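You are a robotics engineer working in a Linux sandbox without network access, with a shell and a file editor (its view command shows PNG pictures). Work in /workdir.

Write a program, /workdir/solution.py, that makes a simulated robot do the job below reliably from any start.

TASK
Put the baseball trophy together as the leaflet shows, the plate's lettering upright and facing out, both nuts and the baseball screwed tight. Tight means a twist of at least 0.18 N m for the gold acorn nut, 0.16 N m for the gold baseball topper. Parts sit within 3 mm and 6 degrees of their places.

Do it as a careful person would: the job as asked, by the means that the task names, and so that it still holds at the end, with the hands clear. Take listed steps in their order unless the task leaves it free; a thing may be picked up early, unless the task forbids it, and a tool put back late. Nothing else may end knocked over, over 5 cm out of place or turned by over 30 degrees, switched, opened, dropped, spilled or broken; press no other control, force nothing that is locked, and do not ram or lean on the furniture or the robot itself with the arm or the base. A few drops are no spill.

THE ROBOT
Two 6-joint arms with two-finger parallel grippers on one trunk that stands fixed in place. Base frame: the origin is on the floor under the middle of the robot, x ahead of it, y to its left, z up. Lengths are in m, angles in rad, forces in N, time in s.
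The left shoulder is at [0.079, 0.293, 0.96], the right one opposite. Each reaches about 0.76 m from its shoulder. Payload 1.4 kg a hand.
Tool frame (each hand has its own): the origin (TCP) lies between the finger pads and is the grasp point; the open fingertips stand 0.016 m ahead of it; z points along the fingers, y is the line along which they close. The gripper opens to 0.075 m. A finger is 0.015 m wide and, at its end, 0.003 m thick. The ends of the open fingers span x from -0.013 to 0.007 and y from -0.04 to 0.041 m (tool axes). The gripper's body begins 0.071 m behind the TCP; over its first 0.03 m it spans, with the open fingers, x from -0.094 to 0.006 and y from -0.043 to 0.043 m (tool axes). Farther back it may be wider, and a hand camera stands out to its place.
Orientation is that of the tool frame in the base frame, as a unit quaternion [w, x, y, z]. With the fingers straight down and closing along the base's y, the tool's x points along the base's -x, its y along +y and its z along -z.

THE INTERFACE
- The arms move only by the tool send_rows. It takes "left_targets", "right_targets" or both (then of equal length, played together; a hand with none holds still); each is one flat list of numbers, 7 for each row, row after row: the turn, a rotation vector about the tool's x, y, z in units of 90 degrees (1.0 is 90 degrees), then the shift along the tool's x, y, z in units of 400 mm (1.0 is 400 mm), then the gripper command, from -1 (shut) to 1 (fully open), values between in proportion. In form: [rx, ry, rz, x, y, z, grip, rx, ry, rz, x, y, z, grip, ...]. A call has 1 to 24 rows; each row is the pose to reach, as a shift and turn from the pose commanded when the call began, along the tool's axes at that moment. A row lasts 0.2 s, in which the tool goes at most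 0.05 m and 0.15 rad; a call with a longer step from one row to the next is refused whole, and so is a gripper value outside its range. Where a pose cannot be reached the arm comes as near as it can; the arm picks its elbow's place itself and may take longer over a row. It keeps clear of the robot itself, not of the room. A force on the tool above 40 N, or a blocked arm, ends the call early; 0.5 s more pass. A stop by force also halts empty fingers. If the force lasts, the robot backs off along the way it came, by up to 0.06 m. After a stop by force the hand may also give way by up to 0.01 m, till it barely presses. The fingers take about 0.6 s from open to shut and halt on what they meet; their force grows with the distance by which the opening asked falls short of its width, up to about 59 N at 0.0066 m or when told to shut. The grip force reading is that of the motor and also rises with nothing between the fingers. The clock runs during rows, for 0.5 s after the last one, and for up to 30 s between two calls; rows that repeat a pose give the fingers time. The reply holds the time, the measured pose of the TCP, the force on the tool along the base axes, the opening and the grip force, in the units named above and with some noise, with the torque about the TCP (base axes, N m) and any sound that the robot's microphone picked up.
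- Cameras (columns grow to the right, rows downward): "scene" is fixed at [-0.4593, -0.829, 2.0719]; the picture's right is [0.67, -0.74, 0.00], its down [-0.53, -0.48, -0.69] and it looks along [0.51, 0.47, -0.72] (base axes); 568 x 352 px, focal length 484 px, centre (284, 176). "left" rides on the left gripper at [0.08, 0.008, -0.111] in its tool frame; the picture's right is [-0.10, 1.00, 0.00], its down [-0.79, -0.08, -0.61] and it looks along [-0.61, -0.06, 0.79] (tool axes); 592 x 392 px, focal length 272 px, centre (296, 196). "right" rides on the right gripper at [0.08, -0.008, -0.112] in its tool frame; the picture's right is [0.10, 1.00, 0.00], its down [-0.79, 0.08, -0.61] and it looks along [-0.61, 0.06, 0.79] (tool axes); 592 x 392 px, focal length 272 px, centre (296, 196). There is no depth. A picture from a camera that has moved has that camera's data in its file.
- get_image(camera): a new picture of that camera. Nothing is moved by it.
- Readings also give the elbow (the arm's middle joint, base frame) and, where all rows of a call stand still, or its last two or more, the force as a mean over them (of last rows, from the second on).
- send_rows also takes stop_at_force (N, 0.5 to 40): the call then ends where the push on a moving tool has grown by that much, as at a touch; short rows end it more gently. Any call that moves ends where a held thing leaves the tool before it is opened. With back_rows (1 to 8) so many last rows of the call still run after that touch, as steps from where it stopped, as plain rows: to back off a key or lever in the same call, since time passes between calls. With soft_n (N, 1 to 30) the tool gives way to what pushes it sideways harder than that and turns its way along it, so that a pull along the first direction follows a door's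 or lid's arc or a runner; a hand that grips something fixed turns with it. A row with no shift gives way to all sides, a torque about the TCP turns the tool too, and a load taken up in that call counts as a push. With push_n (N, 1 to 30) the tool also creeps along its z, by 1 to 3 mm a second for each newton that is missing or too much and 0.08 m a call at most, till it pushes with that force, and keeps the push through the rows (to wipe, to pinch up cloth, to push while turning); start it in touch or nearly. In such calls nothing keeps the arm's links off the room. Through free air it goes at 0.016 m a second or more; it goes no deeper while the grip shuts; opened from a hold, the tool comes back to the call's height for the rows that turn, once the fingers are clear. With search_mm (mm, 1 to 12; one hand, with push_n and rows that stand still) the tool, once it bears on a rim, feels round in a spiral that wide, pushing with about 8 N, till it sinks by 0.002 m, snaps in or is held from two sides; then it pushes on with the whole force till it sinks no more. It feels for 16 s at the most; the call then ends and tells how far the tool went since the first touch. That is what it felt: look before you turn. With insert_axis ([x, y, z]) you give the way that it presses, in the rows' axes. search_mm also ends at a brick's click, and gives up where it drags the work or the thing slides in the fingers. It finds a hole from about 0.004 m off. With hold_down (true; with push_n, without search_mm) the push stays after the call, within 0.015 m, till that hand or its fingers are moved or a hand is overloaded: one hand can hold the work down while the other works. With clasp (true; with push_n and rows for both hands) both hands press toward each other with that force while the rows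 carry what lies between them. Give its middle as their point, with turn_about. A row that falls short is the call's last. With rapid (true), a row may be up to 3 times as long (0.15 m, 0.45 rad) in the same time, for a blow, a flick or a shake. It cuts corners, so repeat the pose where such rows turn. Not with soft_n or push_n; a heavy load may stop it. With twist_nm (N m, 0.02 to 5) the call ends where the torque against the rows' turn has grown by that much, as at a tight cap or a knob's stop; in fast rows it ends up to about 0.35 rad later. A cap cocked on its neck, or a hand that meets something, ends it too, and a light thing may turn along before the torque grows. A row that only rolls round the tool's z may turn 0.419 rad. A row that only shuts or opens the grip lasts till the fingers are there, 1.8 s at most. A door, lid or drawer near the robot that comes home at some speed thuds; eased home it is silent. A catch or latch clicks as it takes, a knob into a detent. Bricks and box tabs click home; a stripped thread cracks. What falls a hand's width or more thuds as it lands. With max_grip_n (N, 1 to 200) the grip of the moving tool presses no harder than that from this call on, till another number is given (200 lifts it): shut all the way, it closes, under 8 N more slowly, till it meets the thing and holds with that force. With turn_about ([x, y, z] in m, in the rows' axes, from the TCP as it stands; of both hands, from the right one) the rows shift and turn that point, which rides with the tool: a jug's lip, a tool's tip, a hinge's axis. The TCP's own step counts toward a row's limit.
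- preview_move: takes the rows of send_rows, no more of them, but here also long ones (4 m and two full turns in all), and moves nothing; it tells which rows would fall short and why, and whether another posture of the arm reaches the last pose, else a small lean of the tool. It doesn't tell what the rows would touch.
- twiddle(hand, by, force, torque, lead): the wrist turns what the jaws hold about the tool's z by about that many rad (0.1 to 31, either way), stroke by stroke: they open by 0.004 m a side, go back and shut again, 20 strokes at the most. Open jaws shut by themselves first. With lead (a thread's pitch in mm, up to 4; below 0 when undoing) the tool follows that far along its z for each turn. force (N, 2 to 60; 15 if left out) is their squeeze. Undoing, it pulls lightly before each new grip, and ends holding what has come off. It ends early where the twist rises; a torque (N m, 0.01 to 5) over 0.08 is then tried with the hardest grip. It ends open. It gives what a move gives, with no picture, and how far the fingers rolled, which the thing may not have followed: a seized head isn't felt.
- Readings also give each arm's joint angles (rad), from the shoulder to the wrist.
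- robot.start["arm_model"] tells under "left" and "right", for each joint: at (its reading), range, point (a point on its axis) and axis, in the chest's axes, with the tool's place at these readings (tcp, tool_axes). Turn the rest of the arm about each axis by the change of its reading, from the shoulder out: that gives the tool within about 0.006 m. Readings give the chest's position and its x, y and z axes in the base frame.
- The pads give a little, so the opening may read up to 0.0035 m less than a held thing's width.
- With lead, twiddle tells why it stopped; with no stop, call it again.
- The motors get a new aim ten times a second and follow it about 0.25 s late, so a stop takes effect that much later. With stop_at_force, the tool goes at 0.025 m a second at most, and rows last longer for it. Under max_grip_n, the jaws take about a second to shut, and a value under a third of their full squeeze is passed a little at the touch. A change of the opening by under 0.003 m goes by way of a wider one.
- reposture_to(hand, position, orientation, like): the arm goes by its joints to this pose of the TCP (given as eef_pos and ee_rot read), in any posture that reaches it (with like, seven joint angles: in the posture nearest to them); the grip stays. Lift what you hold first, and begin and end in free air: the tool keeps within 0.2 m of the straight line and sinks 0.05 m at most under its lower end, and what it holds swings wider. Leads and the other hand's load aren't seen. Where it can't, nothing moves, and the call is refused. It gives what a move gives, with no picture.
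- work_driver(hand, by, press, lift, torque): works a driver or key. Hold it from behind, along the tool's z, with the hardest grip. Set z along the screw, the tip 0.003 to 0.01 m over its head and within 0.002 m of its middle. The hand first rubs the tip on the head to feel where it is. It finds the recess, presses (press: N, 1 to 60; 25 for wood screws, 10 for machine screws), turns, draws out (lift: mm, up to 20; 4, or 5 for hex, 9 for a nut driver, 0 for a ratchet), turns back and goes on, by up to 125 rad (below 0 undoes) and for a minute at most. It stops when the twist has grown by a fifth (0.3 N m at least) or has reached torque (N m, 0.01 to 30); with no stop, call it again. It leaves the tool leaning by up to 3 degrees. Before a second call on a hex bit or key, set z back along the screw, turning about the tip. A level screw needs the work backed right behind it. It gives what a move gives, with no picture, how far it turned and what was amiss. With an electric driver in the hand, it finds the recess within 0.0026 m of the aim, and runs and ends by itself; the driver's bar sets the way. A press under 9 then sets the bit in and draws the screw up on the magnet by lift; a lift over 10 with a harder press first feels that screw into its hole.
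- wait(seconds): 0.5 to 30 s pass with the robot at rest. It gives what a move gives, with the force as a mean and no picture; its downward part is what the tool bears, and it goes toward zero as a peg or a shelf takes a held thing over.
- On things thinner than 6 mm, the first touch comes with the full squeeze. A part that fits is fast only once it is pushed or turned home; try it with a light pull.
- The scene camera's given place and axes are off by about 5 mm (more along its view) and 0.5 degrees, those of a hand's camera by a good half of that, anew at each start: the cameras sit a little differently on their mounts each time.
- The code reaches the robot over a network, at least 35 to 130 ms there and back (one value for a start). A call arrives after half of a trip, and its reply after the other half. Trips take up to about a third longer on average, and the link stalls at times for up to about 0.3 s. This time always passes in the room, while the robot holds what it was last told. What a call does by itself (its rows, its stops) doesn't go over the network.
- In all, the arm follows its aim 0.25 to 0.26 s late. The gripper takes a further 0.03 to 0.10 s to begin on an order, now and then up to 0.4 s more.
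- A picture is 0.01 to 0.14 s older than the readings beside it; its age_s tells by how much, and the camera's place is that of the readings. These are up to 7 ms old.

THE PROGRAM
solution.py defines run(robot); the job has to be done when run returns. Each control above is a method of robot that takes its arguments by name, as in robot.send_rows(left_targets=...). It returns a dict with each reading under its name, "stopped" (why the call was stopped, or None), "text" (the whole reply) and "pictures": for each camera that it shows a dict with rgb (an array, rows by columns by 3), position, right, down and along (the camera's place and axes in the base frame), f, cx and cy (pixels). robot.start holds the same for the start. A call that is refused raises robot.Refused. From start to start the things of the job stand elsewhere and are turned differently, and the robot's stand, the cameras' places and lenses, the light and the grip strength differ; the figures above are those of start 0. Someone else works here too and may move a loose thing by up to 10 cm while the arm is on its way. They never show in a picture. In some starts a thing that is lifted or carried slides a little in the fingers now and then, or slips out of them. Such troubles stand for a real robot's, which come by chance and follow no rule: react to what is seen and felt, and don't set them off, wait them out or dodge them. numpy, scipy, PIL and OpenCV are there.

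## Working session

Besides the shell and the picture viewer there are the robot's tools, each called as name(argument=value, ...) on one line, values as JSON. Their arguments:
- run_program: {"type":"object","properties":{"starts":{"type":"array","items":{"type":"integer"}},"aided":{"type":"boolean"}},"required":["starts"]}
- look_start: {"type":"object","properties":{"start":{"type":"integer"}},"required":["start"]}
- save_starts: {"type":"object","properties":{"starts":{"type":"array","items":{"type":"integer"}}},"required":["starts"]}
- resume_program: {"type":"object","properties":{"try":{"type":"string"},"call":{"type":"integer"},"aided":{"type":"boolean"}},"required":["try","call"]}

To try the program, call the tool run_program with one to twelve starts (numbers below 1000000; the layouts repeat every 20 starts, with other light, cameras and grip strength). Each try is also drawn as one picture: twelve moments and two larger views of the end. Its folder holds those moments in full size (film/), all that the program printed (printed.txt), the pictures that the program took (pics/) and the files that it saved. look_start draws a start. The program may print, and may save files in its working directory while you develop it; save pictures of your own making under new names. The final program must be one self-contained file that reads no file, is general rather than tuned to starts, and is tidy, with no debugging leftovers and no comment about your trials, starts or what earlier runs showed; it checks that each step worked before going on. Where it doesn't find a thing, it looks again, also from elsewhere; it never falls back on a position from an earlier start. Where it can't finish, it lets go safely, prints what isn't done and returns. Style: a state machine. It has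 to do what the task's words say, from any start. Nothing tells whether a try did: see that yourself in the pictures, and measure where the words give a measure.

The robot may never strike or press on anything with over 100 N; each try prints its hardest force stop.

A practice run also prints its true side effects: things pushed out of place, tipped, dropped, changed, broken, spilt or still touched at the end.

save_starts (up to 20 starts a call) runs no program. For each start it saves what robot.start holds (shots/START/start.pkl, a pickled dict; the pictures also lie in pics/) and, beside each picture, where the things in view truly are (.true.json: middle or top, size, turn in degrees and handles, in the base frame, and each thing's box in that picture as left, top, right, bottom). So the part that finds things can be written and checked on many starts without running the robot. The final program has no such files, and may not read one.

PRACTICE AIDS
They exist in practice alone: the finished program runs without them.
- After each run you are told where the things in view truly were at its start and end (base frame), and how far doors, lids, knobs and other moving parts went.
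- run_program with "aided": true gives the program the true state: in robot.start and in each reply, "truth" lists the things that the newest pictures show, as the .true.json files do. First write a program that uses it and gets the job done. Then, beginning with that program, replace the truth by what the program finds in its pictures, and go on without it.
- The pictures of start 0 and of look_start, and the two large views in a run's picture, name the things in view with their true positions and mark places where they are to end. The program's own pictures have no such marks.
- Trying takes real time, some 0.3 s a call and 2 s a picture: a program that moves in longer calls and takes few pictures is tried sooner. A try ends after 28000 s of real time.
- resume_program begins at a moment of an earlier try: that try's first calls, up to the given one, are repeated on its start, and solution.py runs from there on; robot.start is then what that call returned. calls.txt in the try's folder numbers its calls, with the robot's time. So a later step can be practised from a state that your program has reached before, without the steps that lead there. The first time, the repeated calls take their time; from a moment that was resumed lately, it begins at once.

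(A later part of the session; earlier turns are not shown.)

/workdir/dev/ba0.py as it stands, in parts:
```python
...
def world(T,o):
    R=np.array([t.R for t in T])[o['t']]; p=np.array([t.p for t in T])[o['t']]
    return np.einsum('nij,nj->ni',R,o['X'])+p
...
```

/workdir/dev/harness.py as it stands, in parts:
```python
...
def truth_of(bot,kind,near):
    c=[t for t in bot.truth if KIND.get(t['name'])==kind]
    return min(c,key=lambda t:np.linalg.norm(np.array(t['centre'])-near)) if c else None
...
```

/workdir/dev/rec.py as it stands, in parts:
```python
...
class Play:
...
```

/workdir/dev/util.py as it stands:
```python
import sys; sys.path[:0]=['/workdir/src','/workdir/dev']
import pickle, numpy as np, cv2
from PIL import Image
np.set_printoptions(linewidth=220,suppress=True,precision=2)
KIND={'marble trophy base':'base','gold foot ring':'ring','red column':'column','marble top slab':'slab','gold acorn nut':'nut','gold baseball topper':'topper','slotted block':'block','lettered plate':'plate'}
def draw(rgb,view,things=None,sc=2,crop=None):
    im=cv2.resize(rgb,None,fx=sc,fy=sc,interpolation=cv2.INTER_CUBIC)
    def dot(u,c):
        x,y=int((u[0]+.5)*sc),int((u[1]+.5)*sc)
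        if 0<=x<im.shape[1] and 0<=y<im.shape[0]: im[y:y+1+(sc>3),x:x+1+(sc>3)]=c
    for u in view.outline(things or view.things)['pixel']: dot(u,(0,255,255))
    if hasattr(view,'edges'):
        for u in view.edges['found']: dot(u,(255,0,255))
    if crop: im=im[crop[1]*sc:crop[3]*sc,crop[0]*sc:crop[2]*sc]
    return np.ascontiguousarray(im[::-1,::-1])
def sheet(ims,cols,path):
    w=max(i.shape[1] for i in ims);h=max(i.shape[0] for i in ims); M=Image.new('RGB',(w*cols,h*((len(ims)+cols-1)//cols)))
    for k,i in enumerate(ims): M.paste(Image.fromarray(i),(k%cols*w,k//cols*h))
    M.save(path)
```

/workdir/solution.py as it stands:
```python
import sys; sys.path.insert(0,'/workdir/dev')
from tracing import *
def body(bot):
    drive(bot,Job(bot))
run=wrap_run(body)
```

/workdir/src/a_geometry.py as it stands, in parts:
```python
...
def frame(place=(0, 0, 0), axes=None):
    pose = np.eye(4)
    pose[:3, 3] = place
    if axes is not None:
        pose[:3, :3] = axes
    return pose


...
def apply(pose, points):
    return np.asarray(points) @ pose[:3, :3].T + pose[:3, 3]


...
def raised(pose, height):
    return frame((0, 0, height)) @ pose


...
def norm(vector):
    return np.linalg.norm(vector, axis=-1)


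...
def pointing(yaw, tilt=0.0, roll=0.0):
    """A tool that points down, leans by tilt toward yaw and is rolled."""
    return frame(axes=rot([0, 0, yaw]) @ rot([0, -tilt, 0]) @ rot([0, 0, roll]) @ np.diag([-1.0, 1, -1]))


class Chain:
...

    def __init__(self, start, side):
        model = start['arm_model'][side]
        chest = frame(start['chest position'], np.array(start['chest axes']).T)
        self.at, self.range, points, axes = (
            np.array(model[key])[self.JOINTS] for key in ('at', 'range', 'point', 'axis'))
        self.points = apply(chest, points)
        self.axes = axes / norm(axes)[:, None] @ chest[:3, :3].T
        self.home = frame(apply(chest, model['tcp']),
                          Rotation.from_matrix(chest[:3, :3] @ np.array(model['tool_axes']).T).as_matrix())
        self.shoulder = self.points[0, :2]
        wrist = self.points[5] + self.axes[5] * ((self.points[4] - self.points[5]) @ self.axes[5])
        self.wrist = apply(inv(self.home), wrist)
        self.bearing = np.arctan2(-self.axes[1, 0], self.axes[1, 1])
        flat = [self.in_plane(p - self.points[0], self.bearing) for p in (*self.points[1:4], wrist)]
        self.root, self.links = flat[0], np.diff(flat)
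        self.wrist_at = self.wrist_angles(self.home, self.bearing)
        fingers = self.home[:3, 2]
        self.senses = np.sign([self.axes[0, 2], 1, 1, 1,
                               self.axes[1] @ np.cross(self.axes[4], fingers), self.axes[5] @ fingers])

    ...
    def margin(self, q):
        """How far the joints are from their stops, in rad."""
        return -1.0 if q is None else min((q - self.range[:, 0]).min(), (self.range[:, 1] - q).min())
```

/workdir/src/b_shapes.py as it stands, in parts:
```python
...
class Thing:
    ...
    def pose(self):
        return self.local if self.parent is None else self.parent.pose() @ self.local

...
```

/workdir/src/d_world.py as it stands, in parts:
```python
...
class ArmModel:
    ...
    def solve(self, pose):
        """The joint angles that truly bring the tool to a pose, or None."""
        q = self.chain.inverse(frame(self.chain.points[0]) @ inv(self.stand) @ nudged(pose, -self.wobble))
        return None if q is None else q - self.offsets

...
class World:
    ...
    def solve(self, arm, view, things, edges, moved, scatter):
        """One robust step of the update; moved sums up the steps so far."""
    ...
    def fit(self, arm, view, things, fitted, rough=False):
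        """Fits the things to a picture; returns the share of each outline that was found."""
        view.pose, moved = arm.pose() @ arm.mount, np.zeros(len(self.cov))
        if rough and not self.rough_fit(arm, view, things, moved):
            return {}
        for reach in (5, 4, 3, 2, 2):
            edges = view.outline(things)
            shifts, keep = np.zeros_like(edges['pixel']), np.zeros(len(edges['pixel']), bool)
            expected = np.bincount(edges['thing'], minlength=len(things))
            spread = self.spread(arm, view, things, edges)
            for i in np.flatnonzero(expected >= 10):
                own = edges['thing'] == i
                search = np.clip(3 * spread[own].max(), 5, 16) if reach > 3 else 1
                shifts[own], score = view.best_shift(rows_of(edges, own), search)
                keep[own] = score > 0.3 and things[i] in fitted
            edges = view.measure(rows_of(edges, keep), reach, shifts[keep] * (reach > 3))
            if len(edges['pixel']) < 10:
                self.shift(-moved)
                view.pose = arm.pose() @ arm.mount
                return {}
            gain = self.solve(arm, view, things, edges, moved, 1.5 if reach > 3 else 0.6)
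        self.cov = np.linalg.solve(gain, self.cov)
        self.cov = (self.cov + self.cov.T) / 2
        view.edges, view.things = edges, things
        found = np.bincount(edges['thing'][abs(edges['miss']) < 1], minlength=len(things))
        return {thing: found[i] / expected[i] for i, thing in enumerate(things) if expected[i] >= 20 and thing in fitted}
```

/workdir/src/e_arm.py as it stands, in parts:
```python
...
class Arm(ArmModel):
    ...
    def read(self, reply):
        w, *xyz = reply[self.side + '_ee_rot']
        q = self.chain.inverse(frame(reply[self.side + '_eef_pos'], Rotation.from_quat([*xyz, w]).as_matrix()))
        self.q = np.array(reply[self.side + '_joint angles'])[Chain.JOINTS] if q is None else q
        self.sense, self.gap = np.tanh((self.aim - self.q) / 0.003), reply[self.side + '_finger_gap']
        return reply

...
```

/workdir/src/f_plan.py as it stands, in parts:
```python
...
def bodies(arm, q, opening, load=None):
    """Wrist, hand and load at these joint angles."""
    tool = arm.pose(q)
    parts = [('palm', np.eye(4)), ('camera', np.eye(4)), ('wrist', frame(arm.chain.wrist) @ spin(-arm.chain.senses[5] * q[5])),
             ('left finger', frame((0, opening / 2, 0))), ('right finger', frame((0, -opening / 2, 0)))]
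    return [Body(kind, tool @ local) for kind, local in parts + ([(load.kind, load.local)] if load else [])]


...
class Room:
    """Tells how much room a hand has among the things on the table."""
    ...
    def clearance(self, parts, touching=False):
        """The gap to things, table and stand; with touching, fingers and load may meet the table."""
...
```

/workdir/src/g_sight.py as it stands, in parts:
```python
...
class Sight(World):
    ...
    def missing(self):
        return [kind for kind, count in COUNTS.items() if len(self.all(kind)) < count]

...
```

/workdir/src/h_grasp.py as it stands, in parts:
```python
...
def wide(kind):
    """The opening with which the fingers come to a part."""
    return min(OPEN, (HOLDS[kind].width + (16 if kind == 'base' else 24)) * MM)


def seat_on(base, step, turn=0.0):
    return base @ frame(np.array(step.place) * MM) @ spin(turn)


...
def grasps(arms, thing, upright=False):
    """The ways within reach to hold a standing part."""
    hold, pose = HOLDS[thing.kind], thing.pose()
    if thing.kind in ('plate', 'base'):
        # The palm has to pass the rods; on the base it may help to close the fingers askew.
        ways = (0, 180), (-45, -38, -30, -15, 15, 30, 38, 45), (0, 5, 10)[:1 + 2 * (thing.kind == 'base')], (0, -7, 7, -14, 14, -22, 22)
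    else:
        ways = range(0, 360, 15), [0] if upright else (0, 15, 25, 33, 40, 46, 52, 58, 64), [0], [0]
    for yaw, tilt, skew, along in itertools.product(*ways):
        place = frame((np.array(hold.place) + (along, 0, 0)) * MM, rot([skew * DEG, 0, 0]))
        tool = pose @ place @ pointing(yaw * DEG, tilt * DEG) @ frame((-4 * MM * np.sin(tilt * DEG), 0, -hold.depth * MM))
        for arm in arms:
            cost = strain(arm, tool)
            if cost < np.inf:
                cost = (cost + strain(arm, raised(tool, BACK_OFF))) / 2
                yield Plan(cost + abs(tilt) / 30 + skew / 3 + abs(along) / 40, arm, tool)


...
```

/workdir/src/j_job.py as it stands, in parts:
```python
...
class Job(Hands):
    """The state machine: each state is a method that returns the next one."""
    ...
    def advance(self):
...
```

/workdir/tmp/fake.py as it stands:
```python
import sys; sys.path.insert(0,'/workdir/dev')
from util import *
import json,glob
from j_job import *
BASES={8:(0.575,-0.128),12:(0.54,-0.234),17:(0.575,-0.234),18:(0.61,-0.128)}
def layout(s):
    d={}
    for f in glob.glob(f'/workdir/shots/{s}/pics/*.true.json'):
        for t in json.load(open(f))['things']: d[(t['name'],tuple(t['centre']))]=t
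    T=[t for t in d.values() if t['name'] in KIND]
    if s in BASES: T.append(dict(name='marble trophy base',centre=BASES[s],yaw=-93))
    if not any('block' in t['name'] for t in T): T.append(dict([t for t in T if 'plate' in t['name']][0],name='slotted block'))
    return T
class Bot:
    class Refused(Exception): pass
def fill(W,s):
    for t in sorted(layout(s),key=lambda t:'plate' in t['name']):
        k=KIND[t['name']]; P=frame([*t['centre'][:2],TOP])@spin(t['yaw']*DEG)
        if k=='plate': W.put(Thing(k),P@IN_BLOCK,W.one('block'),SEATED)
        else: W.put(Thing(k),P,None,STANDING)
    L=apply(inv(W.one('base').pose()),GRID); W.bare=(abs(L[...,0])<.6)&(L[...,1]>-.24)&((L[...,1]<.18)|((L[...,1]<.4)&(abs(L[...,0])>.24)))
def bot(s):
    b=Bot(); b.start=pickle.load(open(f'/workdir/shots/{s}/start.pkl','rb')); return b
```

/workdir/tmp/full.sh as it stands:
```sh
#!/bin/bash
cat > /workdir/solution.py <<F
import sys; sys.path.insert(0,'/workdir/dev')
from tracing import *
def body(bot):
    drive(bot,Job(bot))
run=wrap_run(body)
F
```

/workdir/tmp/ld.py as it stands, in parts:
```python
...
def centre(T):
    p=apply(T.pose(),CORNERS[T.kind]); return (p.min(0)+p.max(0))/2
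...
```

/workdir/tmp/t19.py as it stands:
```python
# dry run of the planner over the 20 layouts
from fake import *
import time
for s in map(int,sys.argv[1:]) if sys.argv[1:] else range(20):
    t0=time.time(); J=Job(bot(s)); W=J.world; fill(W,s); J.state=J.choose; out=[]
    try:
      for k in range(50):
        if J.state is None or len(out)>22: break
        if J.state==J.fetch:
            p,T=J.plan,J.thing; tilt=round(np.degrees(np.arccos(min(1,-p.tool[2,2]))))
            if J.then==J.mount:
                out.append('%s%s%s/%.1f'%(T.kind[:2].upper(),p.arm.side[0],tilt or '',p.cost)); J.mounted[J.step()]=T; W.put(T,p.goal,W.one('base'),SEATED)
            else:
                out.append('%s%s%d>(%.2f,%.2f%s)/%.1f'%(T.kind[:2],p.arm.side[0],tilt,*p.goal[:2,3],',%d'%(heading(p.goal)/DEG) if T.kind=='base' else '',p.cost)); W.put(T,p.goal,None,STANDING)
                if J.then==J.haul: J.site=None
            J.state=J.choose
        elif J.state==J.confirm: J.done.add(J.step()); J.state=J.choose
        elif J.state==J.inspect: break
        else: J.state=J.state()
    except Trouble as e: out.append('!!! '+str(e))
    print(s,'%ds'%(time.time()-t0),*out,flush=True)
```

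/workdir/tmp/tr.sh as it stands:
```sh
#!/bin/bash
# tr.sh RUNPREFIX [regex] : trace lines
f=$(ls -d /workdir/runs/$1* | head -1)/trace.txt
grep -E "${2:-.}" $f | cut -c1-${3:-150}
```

```bash
cd /workdir/tmp; cat > t21.py <<'E'
from fake import *
s=9; J=Job(bot(s)); W=J.world; fill(W,s)
base,plate=W.one('base'),W.one('plate'); hold=HOLDS['plate']; pose=plate.pose()
print([a.chain.shoulder for a in J.arms])
P=plate.pose() @ inv(seat_on(np.eye(4), STEPS[0])); pts=apply(inv(base.pose()),Room([base]).points); own=Room([], [apply(P, pts[pts[:, 2] > 0.036])])
for arm in J.arms:
  for yaw in (0,180):
    for tilt in (-52,-45,-38,-30,-22,-15,0,15,22,30,38,45,52):
      out=[]
      for along in (-25,-14,0,14,25):
        tool = pose @ frame((np.array(hold.place) + (along, 0, 0)) * MM) @ pointing(yaw * DEG, tilt * DEG) @ frame((-4 * MM * np.sin(tilt * DEG), 0, -hold.depth * MM))
        q=arm.solve(tool)
        if q is not None: out.append('%d:m%.2f e%.2f c%d'%(along,arm.chain.margin(q),q[2],1000*min(own.clearance(bodies(arm,qq,wide('plate')),True) for qq in [arm.solve(raised(tool,h)) for h in (0,.025,.05)] if qq is not None)))
      if out: print(arm.side[0],yaw,tilt,*out)
E
python t21.py
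```

```text
[array([ 0.06, -0.3 ]), array([0.06, 0.3 ])]
r 0 -52 -25:m-1.03 e1.27 c-8 -14:m-1.03 e1.35 c-8 0:m-1.03 e1.44 c-8 14:m-1.02 e1.53 c-1 25:m-1.02 e1.60 c0
r 0 -45 -25:m-1.02 e1.17 c-8 -14:m-1.02 e1.26 c-8 0:m-1.02 e1.36 c-8 14:m-1.02 e1.46 c-4 25:m-1.02 e1.53 c-1
r 0 -38 -25:m-1.02 e1.01 c-8 -14:m-1.02 e1.12 c-8 0:m-1.01 e1.24 c-8 14:m-1.01 e1.34 c-7 25:m-1.01 e1.42 c-2
r 0 -30 -25:m-1.01 e0.71 c-8 -14:m-1.01 e0.86 c-8 0:m-1.01 e1.02 c-8 14:m-1.01 e1.15 c-8 25:m-1.01 e1.24 c-7
r 0 -22 0:m-1.01 e0.65 c-8 14:m-1.00 e0.86 c-8 25:m-1.00 e0.99 c-8
r 0 -15 25:m-1.00 e0.60 c-8
r 180 38 14:m0.57 e0.60 c-8 25:m0.76 e0.79 c-8
r 180 45 -14:m0.54 e0.57 c1 0:m0.77 e0.82 c-6 14:m0.86 e0.98 c-8 25:m0.91 e1.09 c-8
r 180 52 -25:m0.73 e0.80 c4 -14:m0.80 e0.94 c-2 0:m0.87 e1.08 c-8 14:m0.92 e1.21 c-8 25:m0.97 e1.29 c-8
l 0 -52 -25:m0.38 e1.80 c-8 -14:m0.42 e1.78 c-8 0:m0.48 e1.77 c-8 14:m0.54 e1.75 c-1 25:m0.59 e1.73 c0
l 0 -45 -25:m0.36 e1.81 c-8 -14:m0.40 e1.80 c-8 0:m0.45 e1.79 c-8 14:m0.50 e1.78 c-4 25:m0.54 e1.76 c-1
l 0 -38 -25:m0.33 e1.81 c-8 -14:m0.37 e1.81 c-8 0:m0.41 e1.80 c-8 14:m0.46 e1.79 c-7 25:m0.49 e1.79 c-2
l 0 -30 -25:m0.30 e1.80 c-8 -14:m0.33 e1.80 c-8 0:m0.37 e1.80 c-8 14:m0.41 e1.80 c-8 25:m0.44 e1.80 c-7
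l 0 -22 -25:m0.26 e1.77 c-8 -14:m0.29 e1.78 c-8 0:m0.32 e1.79 c-8 14:m0.36 e1.79 c-8 25:m0.39 e1.79 c-8
l 0 -15 -25:m0.22 e1.74 c-8 -14:m0.25 e1.75 c-8 0:m0.28 e1.76 c-8 14:m0.32 e1.77 c-8 25:m0.35 e1.78 c-8
l 0 0 -25:m0.13 e1.62 c-7 -14:m0.16 e1.65 c-8 0:m0.19 e1.67 c-8 14:m0.22 e1.70 c-8 25:m0.25 e1.71 c-8
l 0 15 -25:m0.02 e1.45 c3 -14:m0.04 e1.48 c-1 0:m0.07 e1.52 c-4 14:m0.10 e1.56 c-7 25:m0.13 e1.59 c-8
l 0 22 -25:m-0.05 e1.34 c-5 -14:m-0.02 e1.38 c3 0:m0.01 e1.43 c-1 14:m0.04 e1.48 c-1 25:m0.06 e1.51 c-3
l 0 30 -25:m-0.13 e1.19 c-7 -14:m-0.10 e1.25 c-4 0:m-0.07 e1.31 c4 14:m-0.04 e1.36 c0 25:m-0.02 e1.40 c-1
l 0 38 -25:m-0.22 e1.01 c-7 -14:m-0.20 e1.07 c-7 0:m-0.17 e1.15 c-1 14:m-0.14 e1.22 c7 25:m-0.11 e1.27 c3
l 0 45 -25:m-0.31 e0.79 c-7 -14:m-0.29 e0.88 c-7 0:m-0.26 e0.98 c-7 14:m-0.23 e1.07 c1 25:m-0.21 e1.13 c9
l 0 52 -25:m-0.42 e0.30 c-7 -14:m-0.39 e0.58 c-7 0:m-0.36 e0.75 c-7 14:m-0.34 e0.87 c-3 25:m-0.32 e0.95 c4
l 180 -45 14:m-0.17 e0.40 c-7 25:m-0.05 e0.61 c-7
l 180 -38 0:m0.00 e0.61 c-7 14:m0.09 e0.77 c-7 25:m0.15 e0.87 c-7
l 180 -30 -25:m0.09 e0.66 c-7 -14:m0.15 e0.78 c-7 0:m0.22 e0.90 c-7 14:m0.28 e1.00 c-7 25:m0.33 e1.07 c-7
l 180 -22 -25:m0.30 e0.93 c-7 -14:m0.34 e1.01 c-7 0:m0.39 e1.09 c-7 14:m0.44 e1.17 c-7 25:m0.47 e1.22 c-7
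l 180 -15 -25:m0.44 e1.10 c-7 -14:m0.47 e1.16 c-7 0:m0.51 e1.23 c-7 14:m0.55 e1.29 c-7 25:m0.58 e1.34 c-7
l 180 0 -25:m0.69 e1.37 c-7 -14:m0.71 e1.41 c-7 0:m0.73 e1.46 c-7 14:m0.75 e1.50 c-7 25:m0.77 e1.53 c-7
l 180 15 -25:m0.89 e1.57 c-7 -14:m0.89 e1.60 c-7 0:m0.90 e1.63 c-5 14:m0.87 e1.66 c-1 25:m0.84 e1.68 c3
l 180 22 -25:m0.92 e1.65 c-3 -14:m0.90 e1.67 c0 0:m0.86 e1.69 c0 14:m0.83 e1.71 c3 25:m0.80 e1.73 c-3
l 180 30 -25:m0.89 e1.72 c0 -14:m0.86 e1.73 c0 0:m0.82 e1.75 c4 14:m0.79 e1.76 c-3 25:m0.76 e1.77 c-8
l 180 38 -25:m0.86 e1.78 c3 -14:m0.83 e1.79 c7 0:m0.78 e1.80 c-1 14:m0.74 e1.80 c-8 25:m0.71 e1.80 c-8
l 180 45 -25:m0.78 e1.82 c9 -14:m0.77 e1.82 c1 0:m0.75 e1.82 c-6 14:m0.70 e1.82 c-8 25:m0.66 e1.82 c-8
l 180 52 -25:m0.65 e1.85 c4 -14:m0.65 e1.85 c-2 0:m0.64 e1.84 c-8 14:m0.64 e1.83 c-8 25:m0.62 e1.82 c-8
```

```bash
cd /workdir; python - <<'E'
p='src/h_grasp.py'; s=open(p).read()
a="        ways = (0, 180), (-45, -38, -30, -15, 15, 30, 38, 45), (0, 5, 10)[:1 + 2 * (thing.kind == 'base')], (0, -7, 7, -14, 14, -22, 22)\n"
assert a in s
s=s.replace(a,"""        tilts = [sign * tilt for sign in (1, -1) for tilt in (15, 30, 34, 38, 42, 46, 50)]
        ways = (0, 180), tilts, (0, 5, 10) if thing.kind == 'base' else [0], range(-24, 25, 6)
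""")
open(p,'w').write(s)
E
cd tmp; (python t19.py 0 1 2 3 4 5 6 7 8 9 > o1.txt &  python t19.py 10 11 12 13 14 15 16 17 18 19 > o2.txt; wait); cat o1.txt o2.txt | sed 's/\(PL[^ ]*\).*\(.\{30\}\)$/\1 ... \2/'
```

```text
0 20s slr0>(0.46,-0.50)/0.9 nur0>(0.48,-0.36)/0.3 bar30>(0.38,-0.20,-93)/2.6 PLl30/3.3 ... NUr/0.3 tol40>(0.40,-0.02)/1.9
1 13s rir0>(0.42,-0.52)/0.4 bar46>(0.42,-0.20,-93)/3.8 PLl42/4.6 ... tor33>(0.44,-0.40)/1.6 TOr/0.1
2 15s bar30>(0.34,0.02,-93)/2.1 PLr30/2.9 ... Ll/0.2 NUl/0.4 NUr/0.4 TOl/0.3
3 19s nur0>(0.40,-0.42)/0.2 rir0>(0.40,-0.52)/0.3 bar16>(0.40,-0.18,-93)/4.3 PLr34/4.1 ... 3 tol0>(0.40,0.00)/0.9 TOr/0.1
4 23s cor0>(0.34,-0.58)/0.4 bar30>(0.36,-0.18,-93)/2.3 PLl30/3.4 ...  tol33>(0.36,0.00)/1.8 TOr/0.1
5 12s bar30>(0.34,-0.10,-93)/2.6 PLr30/2.9 ... 3 tol0>(0.32,0.06)/1.8 TOr/0.1
6 16s cor0>(0.44,-0.46)/0.4 bar30>(0.34,-0.16,-93)/2.5 PLl30/2.9 ... tor46>(0.46,-0.30)/1.9 TOr/0.1
7 20s slr0>(0.44,-0.54)/0.9 rir0>(0.50,-0.42)/3.6 bar30>(0.40,-0.34,-103)/3.0 PLr30/4.0 ...  nul0>(0.36,-0.10)/2.0 NUr/0.8
8 15s slr0>(0.36,-0.60)/1.4 tor0>(0.38,-0.42)/0.7 bar30>(0.40,-0.18,-93)/2.3 PLl30/3.2 ... 3 nul0>(0.40,0.00)/0.6 NUr/0.3
9 13s rir0>(0.38,-0.48)/0.3 bar34>(0.42,-0.24,-113)/3.1 PLr50/4.6 ... 3 tol0>(0.40,0.00)/0.6 TOr/0.1
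10 15s slr0>(0.44,-0.40)/0.2 bar30>(0.34,-0.16,-93)/2.1 PLl30/2.8 ... 3 tol0>(0.34,0.04)/0.7 TOr/0.1
11 18s nur0>(0.34,-0.60)/0.4 rir0>(0.40,-0.56)/1.2 bar30>(0.36,-0.20,-93)/2.9 PLl30/2.7 ... 3 nul0>(0.34,0.00)/1.2 NUr/0.3
12 18s nur0>(0.34,-0.48)/0.4 rir15>(0.36,0.02)/1.6 bar30>(0.38,-0.22,-93)/3.0 PLl34/3.4 ... 0.38,0.02)/1.1 NUr/0.2 TOr/0.5
13 18s cor0>(0.42,-0.44)/0.2 slr0>(0.42,-0.56)/1.0 bar30>(0.38,-0.22,-93)/2.4 PLr15/3.3 ... nur33>(0.44,-0.40)/1.3 NUr/0.2
14 15s bar30>(0.36,-0.20,-103)/2.6 PLr30/3.0 ... 3 tol0>(0.32,0.06)/1.4 TOr/0.1
15 14s rir0>(0.34,-0.60)/0.6 bar30>(0.34,-0.16,-93)/2.8 PLl30/2.7 ... 0.32,0.06)/1.7 NUr/0.3 TOr/0.1
16 13s bal30>(0.38,-0.20,-83)/1.9 PLl30/2.5 ... 2 tol0>(0.38,0.02)/0.6 TOr/0.0
17 15s tor0>(0.36,-0.64)/1.3 bar30>(0.40,-0.22,-93)/2.6 PLl42/3.4 ... .3 !!! the nut is out of reach
18 13s rir0>(0.40,-0.56)/1.1 bar30>(0.42,-0.20,-93)/3.5 PLr30/3.3 ...  tol0>(0.42,-0.04)/2.6 TOr/0.1
19 13s cor0>(0.38,-0.40)/0.3 bar30>(0.36,-0.16,-93)/2.6 PLl30/3.1 ... tor58>(0.46,-0.34)/2.8 TOr/0.1
```

```bash
cd /workdir; cat > tmp/build.py <<'E'
import glob,re,sys,ast,builtins
parts=[re.sub(r'\Afrom \w+ import \*\n','',open(f).read()).strip('\n') for f in sorted(glob.glob('/workdir/src/[a-z]_*.py'))]
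s='\n\n\n'.join(parts)+'\n'
s=s.replace("        view.edges, view.things = edges, things\n","")
tree=ast.parse(s); known=set(dir(builtins))
for n in ast.walk(tree):
    if isinstance(n,(ast.FunctionDef,ast.ClassDef)): known.add(n.name)
    elif isinstance(n,ast.arg): known.add(n.arg)
    elif isinstance(n,ast.Name) and isinstance(n.ctx,ast.Store): known.add(n.id)
    elif isinstance(n,ast.alias): known.add(n.asname or n.name)
    elif isinstance(n,ast.ExceptHandler): known.add(n.name)
print('undefined',{n.id for n in ast.walk(tree) if isinstance(n,ast.Name) and n.id not in known})
print('unused',[n.name for n in ast.walk(tree) if isinstance(n,ast.FunctionDef) and len(re.findall(r'\b'+n.name+r'\b',s))<2 and n.name not in('run','__init__')])
print(len(s.splitlines()),'lines; longest',max(map(len,s.splitlines())))
open(sys.argv[1] if sys.argv[1:] else '/workdir/tmp/built.py','w').write(s)
E
python tmp/build.py; cd tmp; cat > t23.py <<'E'
from ld import *
import contextlib
# survey replays with the present code
for run in sys.argv[1:]:
    run=os.path.basename(glob.glob('/workdir/runs/%s*'%run)[0]); bot=Play(run); job=Job(bot); t0=time.time()
    try: job.advance()
    except End as e: print(e)
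    seen={}
    for e in bot.log[:bot.k+1]:
        for t in e[2].get('truth',[]): seen[(t['name'],tuple(t['centre']))]=t
    bot.truth=list(seen.values())
    print(run,job.state.__name__,'missing',job.world.missing(),'%ds'%(time.time()-t0),*['%s%.0f'%(T.kind[:2],1000*norm(centre(T)[:2]-(truth_of(bot,T.kind,centre(T)) or {'centre':[0,0]})['centre'][:2])) for T in job.world.things])
E
(python t23.py 028_start0 028_start4 028_start5 010_start17 > o1.txt 2>&1 & python t23.py 028_start16 010_start10 010_start2 010_start6 010_start1 > o2.txt 2>&1; wait); cat o1.txt o2.txt
```

```text
undefined set()
unused []
1791 lines; longest 135
028_start0 choose missing [] 23s ba4 bl6 pl6 co5 ri2 ri6 nu7 to6 sl2 co1 nu3
028_start4 choose missing [] 18s ba10 sl8 bl11 pl11 co8 co14 ri8 nu10 nu10 ri12 to14
028_start5 choose missing [] 18s ba5 bl6 pl7 co5 nu5 to7 sl2 co3 ri3 ri7 nu7
010_start17 choose missing [] 15s ba6 bl5 pl5 co6 co6 to5 ri5 nu6 ri6 nu7 sl5
028_start16 choose missing [] 20s ba0 bl0 pl1 co0 co1 nu0 ri1 ri1 to2 sl1 nu1
010_start10 choose missing [] 15s ba3 bl3 pl3 co1 co3 nu3 ri1 to5 nu2 ri3 sl2
010_start2 choose missing [] 14s ba6 bl6 pl6 co7 ri7 nu6 to6 ri7 sl7 co6 nu6
010_start6 choose missing [] 16s ba6 bl5 pl5 co6 ri6 sl6 co7 ri6 to6 nu7 nu5
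010_start16 choose missing [] 12s ba1 bl0 pl0 co1 co0 nu1 ri1 ri1 to1 sl2 nu1
```

```bash
cd /workdir; tmp/full.sh
```

```text
(no output)
```

run_program(starts=[7,8,9,11,12,13,15,18,19,21,22,23], aided=true)

```text
start 7: the program ran to its end; ended at 1529 s after 751 calls; force stops 0; side effects: none; picture: runs/030_start7/film.png
truly, at the start (base frame, m): lettered plate middle [0.459, 0.089, 0.744], turned -83.0 degrees; gold foot ring middle [0.692, 0.106, 0.728], turned 55.0 degrees; red column middle [0.643, 0.063, 0.762], turned -106.0 degrees; gold foot ring middle [0.489, -0.218, 0.728], turned 66.0 degrees; red column middle [0.408, -0.137, 0.762], turned -156.0 degrees; marble top slab middle [0.427, -0.361, 0.733], turned 63.0 degrees; gold acorn nut middle [0.454, 0.221, 0.74], turned -33.0 degrees; gold acorn nut middle [0.634, -0.348, 0.74], turned -77.0 degrees; gold baseball topper middle [0.409, -0.026, 0.763], turned 96.0 degrees; slotted block middle [0.459, 0.089, 0.726], turned -83.0 degrees; marble trophy base middle [0.575, -0.092, 0.796], turned -93.0 degrees
truly, at the end (base frame, m): lettered plate middle [0.346, -0.187, 0.766], turned -100.0 degrees; gold foot ring middle [0.375, -0.255, 0.752], turned -58.0 degrees; gold foot ring middle [0.396, -0.132, 0.752], turned 86.0 degrees; red column middle [0.374, -0.254, 0.802], turned -180.0 degrees; marble top slab middle [0.385, -0.193, 0.858], turned 80.0 degrees; gold acorn nut middle [0.375, -0.255, 0.877], turned 148.0 degrees; gold acorn nut middle [0.397, -0.133, 0.877], turned -100.0 degrees; gold baseball topper middle [0.385, -0.193, 0.9], turned 48.0 degrees; marble trophy base middle [0.376, -0.192, 0.796], turned -100.0 degrees
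751 follow r err [-0.9 -1.7 -0.8] [-0.   0.5  0. ] trim [0 0 0 0 0 0] F [-0.  2. -0.]
The trophy is together.

start 8: the program ran to its end; ended at 1384 s after 635 calls; force stops 0; side effects: none; picture: runs/030_start8/film.png
truly, at the start (base frame, m): lettered plate middle [0.523, 0.175, 0.744], turned -99.0 degrees; gold foot ring middle [0.599, 0.087, 0.728], turned 80.0 degrees; red column middle [0.702, 0.078, 0.762], turned -112.0 degrees; gold foot ring middle [0.622, -0.299, 0.728], turned 32.0 degrees; red column middle [0.515, -0.424, 0.762], turned 3.0 degrees; marble top slab middle [0.427, -0.329, 0.733], turned 64.0 degrees; gold acorn nut middle [0.414, 0.162, 0.74], turned -139.0 degrees; gold acorn nut middle [0.446, -0.477, 0.74], turned 162.0 degrees; gold baseball topper middle [0.407, -0.048, 0.763], turned 71.0 degrees; folded grey jeans middle [0.621, 0.678, 0.76], turned -92.0 degrees; folded grey jeans middle [0.629, 0.679, 0.733], turned -95.0 degrees; slotted block middle [0.523, 0.175, 0.726], turned -99.0 degrees
truly, at the end (base frame, m): lettered plate middle [0.354, -0.181, 0.766], turned -95.0 degrees; gold foot ring middle [0.388, -0.246, 0.752], turned 2.0 degrees; red column middle [0.388, -0.246, 0.802], turned 168.0 degrees; gold foot ring middle [0.399, -0.122, 0.752], turned 43.0 degrees; red column middle [0.399, -0.121, 0.802], turned 59.0 degrees; marble top slab middle [0.394, -0.184, 0.858], turned 85.0 degrees; gold acorn nut middle [0.388, -0.246, 0.877], turned 144.0 degrees; gold acorn nut middle [0.399, -0.122, 0.877], turned 162.0 degrees; gold baseball topper middle [0.394, -0.184, 0.9], turned 21.0 degrees; marble trophy base middle [0.384, -0.183, 0.796], turned -95.0 degrees
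635 follow r err [-2.9 -1.4 -1.9] [ 0.4  0.6 -0.5] trim [0 0 0 0 0 0] F [-3.  3. -2.]
The trophy is together.

start 9: the program ran to its end; ended at 1365 s after 651 calls; force stops 0; side effects: none; picture: runs/030_start9/film.png
truly, at the start (base frame, m): lettered plate middle [0.473, 0.212, 0.744], turned -125.0 degrees; gold foot ring middle [0.518, 0.109, 0.728], turned 38.0 degrees; red column middle [0.665, 0.196, 0.762], turned 8.0 degrees; gold foot ring middle [0.483, -0.181, 0.728], turned 47.0 degrees; red column middle [0.391, -0.121, 0.762], turned -72.0 degrees; marble top slab middle [0.489, -0.419, 0.733], turned -80.0 degrees; gold acorn nut middle [0.585, 0.379, 0.74], turned 9.0 degrees; gold acorn nut middle [0.576, -0.315, 0.74], turned -91.0 degrees; gold baseball topper middle [0.45, 0.078, 0.763], turned 49.0 degrees; slotted block middle [0.473, 0.212, 0.726], turned -125.0 degrees; marble trophy base middle [0.575, -0.021, 0.796], turned -93.0 degrees
truly, at the end (base frame, m): lettered plate middle [0.349, -0.214, 0.766], turned -95.0 degrees; gold foot ring middle [0.384, -0.279, 0.752], turned 5.0 degrees; red column middle [0.383, -0.279, 0.802], turned -74.0 degrees; gold foot ring middle [0.394, -0.155, 0.752], turned 10.0 degrees; red column middle [0.393, -0.155, 0.802], turned -92.0 degrees; marble top slab middle [0.388, -0.216, 0.858], turned -94.0 degrees; gold acorn nut middle [0.394, -0.155, 0.877], turned -16.0 degrees; gold baseball topper middle [0.388, -0.216, 0.9], turned -2.0 degrees; marble trophy base middle [0.379, -0.216, 0.796], turned -95.0 degrees
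651 follow r err [-4.1 -2.1 -1.2] [-0.3  0.5 -0.2] trim [0 0 0 0 0 0] F [-1.  2. -1.]
The trophy is together.

start 11: the program ran to its end; ended at 554 s after 322 calls; force stops 0; side effects: none; picture: runs/030_start11/film.png
truly, at the start (base frame, m): lettered plate middle [0.438, -0.038, 0.744], turned -85.0 degrees; gold foot ring middle [0.591, -0.054, 0.728], turned 50.0 degrees; red column middle [0.635, 0.052, 0.762], turned -115.0 degrees; gold foot ring middle [0.428, -0.28, 0.728], turned 46.0 degrees; red column middle [0.676, -0.554, 0.762], turned 4.0 degrees; marble top slab middle [0.425, -0.466, 0.733], turned -166.0 degrees; gold acorn nut middle [0.437, 0.141, 0.74], turned -19.0 degrees; gold acorn nut middle [0.371, -0.232, 0.74], turned -109.0 degrees; gold baseball topper middle [0.488, 0.202, 0.763], turned -78.0 degrees; marble trophy base middle [0.539, -0.198, 0.796], turned -93.0 degrees; slotted block middle [0.438, -0.038, 0.726], turned -85.0 degrees; leaflet middle [0.813, -0.242, 0.853], turned -96.0 degrees
truly, at the end (base frame, m): lettered plate middle [0.325, -0.199, 0.766], turned -93.0 degrees; gold foot ring middle [0.362, -0.264, 0.752], turned 24.0 degrees; red column middle [0.361, -0.264, 0.802], turned 165.0 degrees; gold foot ring middle [0.369, -0.14, 0.752], turned 67.0 degrees; red column middle [0.369, -0.139, 0.802], turned 42.0 degrees; marble top slab middle [0.366, -0.203, 0.858], turned -93.0 degrees; gold acorn nut middle [0.437, 0.141, 0.74], turned -19.0 degrees; gold acorn nut middle [0.42, -0.57, 0.74], turned -168.0 degrees; gold baseball topper middle [0.488, 0.202, 0.763], turned -78.0 degrees; folded grey jeans middle [0.586, 0.572, 0.76], turned -92.0 degrees; marble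 trophy base middle [0.356, -0.201, 0.796], turned -94.0 degrees; folded grey jeans middle [0.594, 0.573, 0.733], turned -95.0 degrees
322 follow r err [ 0.7  0.4 -0.3] [ 0.2 -0.2  0.1] trim [0 0 0 0 0 0] F [ 2. -1.  0.]
Not done: nut, nut, topper

start 12: the program ran to its end; ended at 1289 s after 599 calls; force stops 0; side effects: none; picture: runs/030_start12/film.png
truly, at the start (base frame, m): lettered plate middle [0.59, 0.043, 0.744], turned -54.0 degrees; gold foot ring middle [0.463, 0.019, 0.728], turned 30.0 degrees; red column middle [0.651, 0.088, 0.762], turned -66.0 degrees; gold foot ring middle [0.463, -0.334, 0.728], turned 73.0 degrees; red column middle [0.435, -0.473, 0.762], turned -31.0 degrees; marble top slab middle [0.394, -0.594, 0.733], turned -8.0 degrees; gold acorn nut middle [0.568, 0.217, 0.74], turned 109.0 degrees; gold acorn nut middle [0.363, -0.316, 0.74], turned -54.0 degrees; gold baseball topper middle [0.371, -0.086, 0.763], turned 12.0 degrees; folded grey jeans middle [0.55, 0.607, 0.76], turned -92.0 degrees; folded grey jeans middle [0.558, 0.608, 0.733], turned -95.0 degrees
truly, at the end (base frame, m): lettered plate middle [0.331, -0.162, 0.766], turned -102.0 degrees; gold foot ring middle [0.354, -0.231, 0.752], turned 79.0 degrees; red column middle [0.354, -0.231, 0.802], turned -108.0 degrees; gold foot ring middle [0.379, -0.109, 0.752], turned 77.0 degrees; red column middle [0.38, -0.108, 0.802], turned 3.0 degrees; marble top slab middle [0.367, -0.17, 0.858], turned 78.0 degrees; gold acorn nut middle [0.354, -0.231, 0.877], turned 56.0 degrees; gold acorn nut middle [0.38, -0.109, 0.877], turned -42.0 degrees; gold baseball topper middle [0.367, -0.17, 0.9], turned -29.0 degrees; folded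 grey jeans middle [0.55, 0.607, 0.76], turned -92.0 degrees; folded grey jeans middle [0.558, 0.608, 0.733], turned -95.0 degrees
599 follow l err [-0.7 -2.  -0.8] [-0.3  0.4  0.1] trim [0 0 0 0 0 0] F [-2. -2. -2.]
Not seen in its place: plate

start 13: the program ran to its end; ended at 470 s after 291 calls; force stops 0; side effects: tr ring1 on the floor; picture: runs/030_start13/film.png
truly, at the start (base frame, m): lettered plate middle [0.43, 0.02, 0.744], turned -124.0 degrees; gold foot ring middle [0.554, 0.127, 0.728], turned 21.0 degrees; red column middle [0.736, 0.123, 0.762], turned 53.0 degrees; gold foot ring middle [0.561, -0.292, 0.728], turned 52.0 degrees; red column middle [0.358, -0.255, 0.762], turned 61.0 degrees; marble top slab middle [0.494, -0.359, 0.733], turned -58.0 degrees; gold acorn nut middle [0.513, 0.066, 0.74], turned -63.0 degrees; gold acorn nut middle [0.644, -0.324, 0.74], turned 10.0 degrees; gold baseball topper middle [0.486, 0.313, 0.763], turned 172.0 degrees; slotted block middle [0.43, 0.02, 0.726], turned -124.0 degrees; marble trophy base middle [0.575, -0.091, 0.796], turned -93.0 degrees
truly, at the end (base frame, m): red column middle [0.736, 0.123, 0.762], turned 53.0 degrees; red column middle [0.378, -0.422, 0.762], turned 31.0 degrees; marble top slab middle [0.494, -0.359, 0.733], turned -58.0 degrees; gold acorn nut middle [0.644, -0.324, 0.74], turned 10.0 degrees; gold baseball topper middle [0.486, 0.313, 0.763], turned 172.0 degrees
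291 follow l err [-0.8 -0.2 -1.5] [-0.2  0.5  0.2] trim [0 0 0 0 0 0] F [-3. -3. -2.]
Not done: ring, column, column, slab, nut, nut, topper

start 15: the program ran to its end; ended at 1271 s after 585 calls; force stops 0; side effects: none; picture: runs/030_start15/film.png
truly, at the start (base frame, m): lettered plate middle [0.421, 0.002, 0.744], turned -62.0 degrees; gold foot ring middle [0.544, 0.002, 0.728], turned 17.0 degrees; red column middle [0.363, 0.086, 0.762], turned -25.0 degrees; gold foot ring middle [0.404, -0.28, 0.728], turned 32.0 degrees; red column middle [0.497, -0.526, 0.762], turned 23.0 degrees; marble top slab middle [0.363, -0.435, 0.733], turned 109.0 degrees; gold acorn nut middle [0.518, 0.255, 0.74], turned 21.0 degrees; gold acorn nut middle [0.45, -0.581, 0.74], turned -162.0 degrees; gold baseball topper middle [0.317, -0.023, 0.763], turned 115.0 degrees; marble trophy base middle [0.504, -0.162, 0.796], turned -93.0 degrees; slotted block middle [0.421, 0.002, 0.726], turned -62.0 degrees
truly, at the end (base frame, m): lettered plate middle [0.312, -0.159, 0.766], turned -97.0 degrees; gold foot ring middle [0.344, -0.225, 0.752], turned -21.0 degrees; red column middle [0.344, -0.226, 0.802], turned -151.0 degrees; gold foot ring middle [0.359, -0.102, 0.752], turned 54.0 degrees; red column middle [0.359, -0.103, 0.802], turned -5.0 degrees; marble top slab middle [0.352, -0.165, 0.858], turned 83.0 degrees; gold acorn nut middle [0.344, -0.226, 0.877], turned -77.0 degrees; gold acorn nut middle [0.36, -0.102, 0.877], turned 177.0 degrees; gold baseball topper middle [0.352, -0.165, 0.9], turned 63.0 degrees; folded grey jeans middle [0.55, 0.607, 0.76], turned -92.0 degrees; folded grey jeans middle [0.558, 0.608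, 0.733], turned -95.0 degrees
585 follow l err [-1.  -0.9 -4.3] [-0.5  0.5 -0.1] trim [0 0 0 0 0 0] F [-1. -4. -2.]
The trophy is together.

start 18: the program ran to its end; ended at 1343 s after 611 calls; force stops 0; side effects: none; picture: runs/030_start18/film.png
truly, at the start (base frame, m): lettered plate middle [0.421, 0.109, 0.744], turned -104.0 degrees; gold foot ring middle [0.608, 0.022, 0.728], turned 16.0 degrees; red column middle [0.726, 0.16, 0.762], turned 92.0 degrees; gold foot ring middle [0.511, -0.301, 0.728], turned 64.0 degrees; red column middle [0.558, -0.354, 0.762], turned 150.0 degrees; marble top slab middle [0.398, -0.398, 0.733], turned -61.0 degrees; gold acorn nut middle [0.489, 0.181, 0.74], turned 143.0 degrees; gold acorn nut middle [0.596, -0.472, 0.74], turned 127.0 degrees; gold baseball topper middle [0.509, 0.286, 0.763], turned -45.0 degrees; slotted block middle [0.421, 0.109, 0.726], turned -104.0 degrees
truly, at the end (base frame, m): lettered plate middle [0.325, -0.182, 0.766], turned -96.0 degrees; gold foot ring middle [0.359, -0.248, 0.752], turned -65.0 degrees; red column middle [0.359, -0.248, 0.802], turned 10.0 degrees; gold foot ring middle [0.372, -0.124, 0.752], turned -4.0 degrees; red column middle [0.372, -0.124, 0.802], turned -111.0 degrees; marble top slab middle [0.365, -0.185, 0.858], turned -96.0 degrees; gold acorn nut middle [0.359, -0.247, 0.877], turned 68.0 degrees; gold acorn nut middle [0.372, -0.124, 0.877], turned 114.0 degrees; gold baseball topper middle [0.365, -0.185, 0.9], turned -126.0 degrees; folded grey jeans middle [0.586, 0.643, 0.76], turned -92.0 degrees; marble trophy base middle [0.356, -0.185, 0.796], turned -96.0 degrees
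611 follow r err [-2.2 -4.  -2.4] [ 0.1  0.9 -0.1] trim [0 0 0 0 0 0] F [-2.  3. -2.]
The trophy is together.

start 19: the program ran to its end; ended at 1371 s after 611 calls; force stops 0; side effects: none; picture: runs/030_start19/film.png
truly, at the start (base frame, m): lettered plate middle [0.428, 0.035, 0.744], turned -111.0 degrees; gold foot ring middle [0.525, 0.085, 0.728], turned 28.0 degrees; red column middle [0.373, -0.11, 0.762], turned 147.0 degrees; gold foot ring middle [0.458, -0.289, 0.728], turned 49.0 degrees; red column middle [0.642, -0.384, 0.762], turned 17.0 degrees; marble top slab middle [0.573, -0.432, 0.733], turned -42.0 degrees; gold acorn nut middle [0.621, 0.078, 0.74], turned 96.0 degrees; gold acorn nut middle [0.457, -0.448, 0.74], turned 152.0 degrees; gold baseball topper middle [0.556, 0.167, 0.763], turned -32.0 degrees; slotted block middle [0.428, 0.035, 0.726], turned -111.0 degrees; marble trophy base middle [0.539, -0.127, 0.796], turned -93.0 degrees
truly, at the end (base frame, m): lettered plate middle [0.328, -0.158, 0.766], turned -97.0 degrees; red column middle [0.374, -0.101, 0.802], turned 94.0 degrees; gold foot ring middle [0.375, -0.101, 0.752], turned 56.0 degrees; marble top slab middle [0.367, -0.162, 0.858], turned 83.0 degrees; gold acorn nut middle [0.361, -0.225, 0.877], turned -45.0 degrees; gold acorn nut middle [0.375, -0.102, 0.877], turned 149.0 degrees; gold baseball topper middle [0.367, -0.162, 0.9], turned -114.0 degrees; folded grey jeans middle [0.586, 0.643, 0.76], turned -92.0 degrees
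611 follow r err [-4.8 -1.8  0.2] [-0.2  0.6 -0.2] trim [0 0 0 0 0 0] F [-2.  3. -2.]
The trophy is together.

start 21: the program ran to its end; ended at 176 s after 106 calls; force stops 1, the hardest at 40 N; side effects: none; picture: runs/030_start21/film.png
truly, at the start (base frame, m): lettered plate middle [0.565, 0.189, 0.744], turned -100.0 degrees; gold foot ring middle [0.639, 0.144, 0.728], turned 49.0 degrees; red column middle [0.767, 0.2, 0.762], turned 161.0 degrees; gold foot ring middle [0.459, -0.218, 0.728], turned 74.0 degrees; red column middle [0.564, -0.294, 0.762], turned -96.0 degrees; marble top slab middle [0.485, -0.413, 0.733], turned 175.0 degrees; gold acorn nut middle [0.513, 0.3, 0.74], turned 53.0 degrees; gold acorn nut middle [0.668, -0.272, 0.74], turned -39.0 degrees; gold baseball topper middle [0.455, 0.112, 0.763], turned -143.0 degrees; slotted block middle [0.565, 0.189, 0.726], turned -100.0 degrees
truly, at the end (base frame, m): lettered plate middle [0.565, 0.189, 0.744], turned -100.0 degrees; gold foot ring middle [0.639, 0.144, 0.728], turned 49.0 degrees; red column middle [0.767, 0.2, 0.762], turned 161.0 degrees; gold foot ring middle [0.399, -0.521, 0.728], turned 14.0 degrees; red column middle [0.564, -0.294, 0.762], turned -96.0 degrees; marble top slab middle [0.485, -0.413, 0.733], turned 175.0 degrees; gold acorn nut middle [0.513, 0.3, 0.74], turned 53.0 degrees; gold acorn nut middle [0.668, -0.272, 0.74], turned -39.0 degrees; gold baseball topper middle [0.455, 0.112, 0.763], turned -143.0 degrees
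106 follow r err [-1.9  0.4  1.1] [-0.2  0.  -0.1] trim [0 0 0 0 0 0] F [ 3. -2.  3.]
Not done: plate, ring, ring, column, column, slab, nut, nut, topper

start 22: the program ran to its end; ended at 714 s after 436 calls; force stops 0; side effects: none; picture: runs/030_start22/film.png
truly, at the start (base frame, m): lettered plate middle [0.395, 0.182, 0.744], turned -93.0 degrees; gold foot ring middle [0.55, 0.197, 0.728], turned 13.0 degrees; red column middle [0.609, 0.155, 0.762], turned 140.0 degrees; gold foot ring middle [0.544, -0.179, 0.728], turned 35.0 degrees; red column middle [0.411, -0.41, 0.762], turned 146.0 degrees; marble top slab middle [0.479, -0.308, 0.733], turned -47.0 degrees; gold acorn nut middle [0.41, 0.305, 0.74], turned -108.0 degrees; gold acorn nut middle [0.375, -0.147, 0.74], turned 104.0 degrees; gold baseball topper middle [0.418, 0.418, 0.763], turned -67.0 degrees; marble trophy base middle [0.504, -0.021, 0.796], turned -93.0 degrees; slotted block middle [0.395, 0.182, 0.726], turned -93.0 degrees
truly, at the end (base frame, m): lettered plate middle [0.307, 0.004, 0.766], turned -94.0 degrees; gold foot ring middle [0.351, 0.062, 0.752], turned -94.0 degrees; red column middle [0.35, 0.062, 0.802], turned 133.0 degrees; gold foot ring middle [0.343, -0.061, 0.752], turned -54.0 degrees; red column middle [0.342, -0.061, 0.802], turned 175.0 degrees; marble top slab middle [0.328, -0.253, 0.733], turned -30.0 degrees; gold acorn nut middle [0.41, 0.305, 0.74], turned -108.0 degrees; gold baseball topper middle [0.418, 0.418, 0.763], turned -67.0 degrees; folded grey jeans middle [0.55, 0.749, 0.76], turned -92.0 degrees
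436 follow l err [ 4.5  0.3 -1. ] [-0.2  0.3  0.4] trim [0 0 0 0 0 0] F [-2. -3. -1.]
Not done: slab, nut, nut, topper

start 23: the program ran to its end; ended at 1310 s after 623 calls; force stops 0; side effects: none; picture: runs/030_start23/film.png
truly, at the start (base frame, m): lettered plate middle [0.471, 0.112, 0.744], turned -85.0 degrees; gold foot ring middle [0.632, 0.106, 0.728], turned 60.0 degrees; red column middle [0.431, -0.005, 0.762], turned -175.0 degrees; gold foot ring middle [0.485, -0.258, 0.728], turned 58.0 degrees; red column middle [0.436, -0.311, 0.762], turned -30.0 degrees; marble top slab middle [0.532, -0.466, 0.733], turned 86.0 degrees; gold acorn nut middle [0.596, 0.228, 0.74], turned -159.0 degrees; gold acorn nut middle [0.383, -0.204, 0.74], turned 95.0 degrees; gold baseball topper middle [0.447, 0.243, 0.763], turned -135.0 degrees; slotted block middle [0.471, 0.112, 0.726], turned -85.0 degrees; marble trophy base middle [0.575, -0.092, 0.796], turned -93.0 degrees
truly, at the end (base frame, m): lettered plate middle [0.355, -0.183, 0.766], turned -93.0 degrees; gold foot ring middle [0.391, -0.248, 0.752], turned -93.0 degrees; red column middle [0.391, -0.247, 0.802], turned -179.0 degrees; gold foot ring middle [0.398, -0.124, 0.752], turned 70.0 degrees; red column middle [0.398, -0.124, 0.802], turned -22.0 degrees; marble top slab middle [0.395, -0.186, 0.858], turned 87.0 degrees; gold acorn nut middle [0.398, -0.124, 0.877], turned 64.0 degrees; gold baseball topper middle [0.395, -0.186, 0.9], turned 178.0 degrees
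623 follow r err [-0.9 -1.4 -1.4] [-0.2  0.5 -0. ] trim [0 0 0 0 0 0] F [-2.  2. -2.]
The trophy is together.
```

```bash
cd /workdir; cp -r src bak/src_3; for s in 7 8 9 12 15 18 19 23 11 13 21 22; do echo "--- $s"; tmp/tr.sh 030_start$s/ '^==|Trouble|!' 110 2>/dev/null | grep -B1 -E 'Trouble' | grep -v '^--' | head -16; done
```

```text
--- 7
--- 8
--- 9
--- 12
--- 15
--- 18
--- 19
--- 23
--- 11
--- 13
--- 21
--- 22
```

```bash
cd /workdir; sed -i 's#ls -d /workdir/runs/$1\* | head -1#ls -d /workdir/runs/$1 /workdir/runs/$1* 2>/dev/null | head -1#' tmp/tr.sh; for s in 7 8 9 12 15 18 19 23 11 13 21 22; do echo "--- $s"; grep -E '^==|Trouble|!' runs/030_start$s/trace.txt | cut -c1-110 | grep -B1 -E 'Trouble' | grep -v '^--' | head -14; done
```

```text
--- 7
== 22 search
Trouble: the ring is nowhere to be seen
== 45 search
Trouble: the ring is nowhere to be seen
== 68 search
Trouble: the ring is nowhere to be seen
== 91 search
Trouble: the ring is nowhere to be seen
== 536 fetch nut right [0.35 0.04] tilt 0 mount [ 0.38 -0.26]
Trouble: the nut is not where it should be
--- 8
--- 9
--- 12
--- 15
--- 18
--- 19
--- 23
--- 11
== 293 fetch nut right [ 0.34 -0.6 ] tilt 0 mount [ 0.38 -0.14]
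Trouble: the nut is not where it should be
== 298 fetch nut right [ 0.34 -0.6 ] tilt 0 mount [ 0.38 -0.14]
Trouble: the nut is not where it should be
== 302 fetch nut right [ 0.34 -0.6 ] tilt 0 mount [ 0.38 -0.14]
Trouble: the nut is not where it should be
== 306 fetch nut right [ 0.34 -0.6 ] tilt 0 mount [ 0.38 -0.14]
Trouble: the nut is not where it should be
== 310 fetch nut right [ 0.34 -0.6 ] tilt 0 mount [ 0.38 -0.14]
Trouble: the nut is not where it should be
== 314 fetch nut right [ 0.34 -0.6 ] tilt 0 mount [ 0.38 -0.14]
Trouble: the nut is not where it should be
== 318 fetch nut right [ 0.34 -0.6 ] tilt 0 mount [ 0.38 -0.14]
Trouble: the nut is not where it should be
--- 13
  ! 149 send_rows None {'heard': 'thud'}
Trouble: the ring is not where it should be
== 152 search
Trouble: the ring is nowhere to be seen
== 175 search
Trouble: the ring is nowhere to be seen
== 198 search
Trouble: the ring is nowhere to be seen
== 221 search
Trouble: the ring is nowhere to be seen
== 244 search
Trouble: the ring is nowhere to be seen
== 267 search
Trouble: the ring is nowhere to be seen
--- 21
== 40 fetch base right [ 0.61 -0.06] tilt 42 haul [ 0.42 -0.18]
Trouble: the base is not where it should be
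== 48 fetch base right [ 0.61 -0.06] tilt 30 haul [ 0.42 -0.18]
Trouble: the fingers missed the base
== 60 fetch base right [ 0.61 -0.06] tilt 46 haul [ 0.42 -0.18]
Trouble: the base is not where it should be
  ! 73 reposture_to None {'stops so far': '1, the hardest at 40 N'}
Trouble: the right arm was held up
  ! 79 send_rows None {'stops so far': '1, the hardest at 40 N'}
Trouble: the base is not where it should be
  ! 90 send_rows None {'stops so far': '1, the hardest at 40 N'}
Trouble: the fingers missed the base
  ! 102 send_rows None {'stops so far': '1, the hardest at 40 N'}
Trouble: the fingers missed the base
--- 22
== 283 fetch slab left [ 0.34 -0.26] tilt 40 ferry [0.34 0.52]
Trouble: the slab is not where it should be
== 297 search
Trouble: the slab is nowhere to be seen
== 320 search
Trouble: the slab is nowhere to be seen
== 343 search
Trouble: the slab is nowhere to be seen
== 366 search
Trouble: the slab is nowhere to be seen
== 389 search
Trouble: the slab is nowhere to be seen
== 412 search
Trouble: the slab is nowhere to be seen
```

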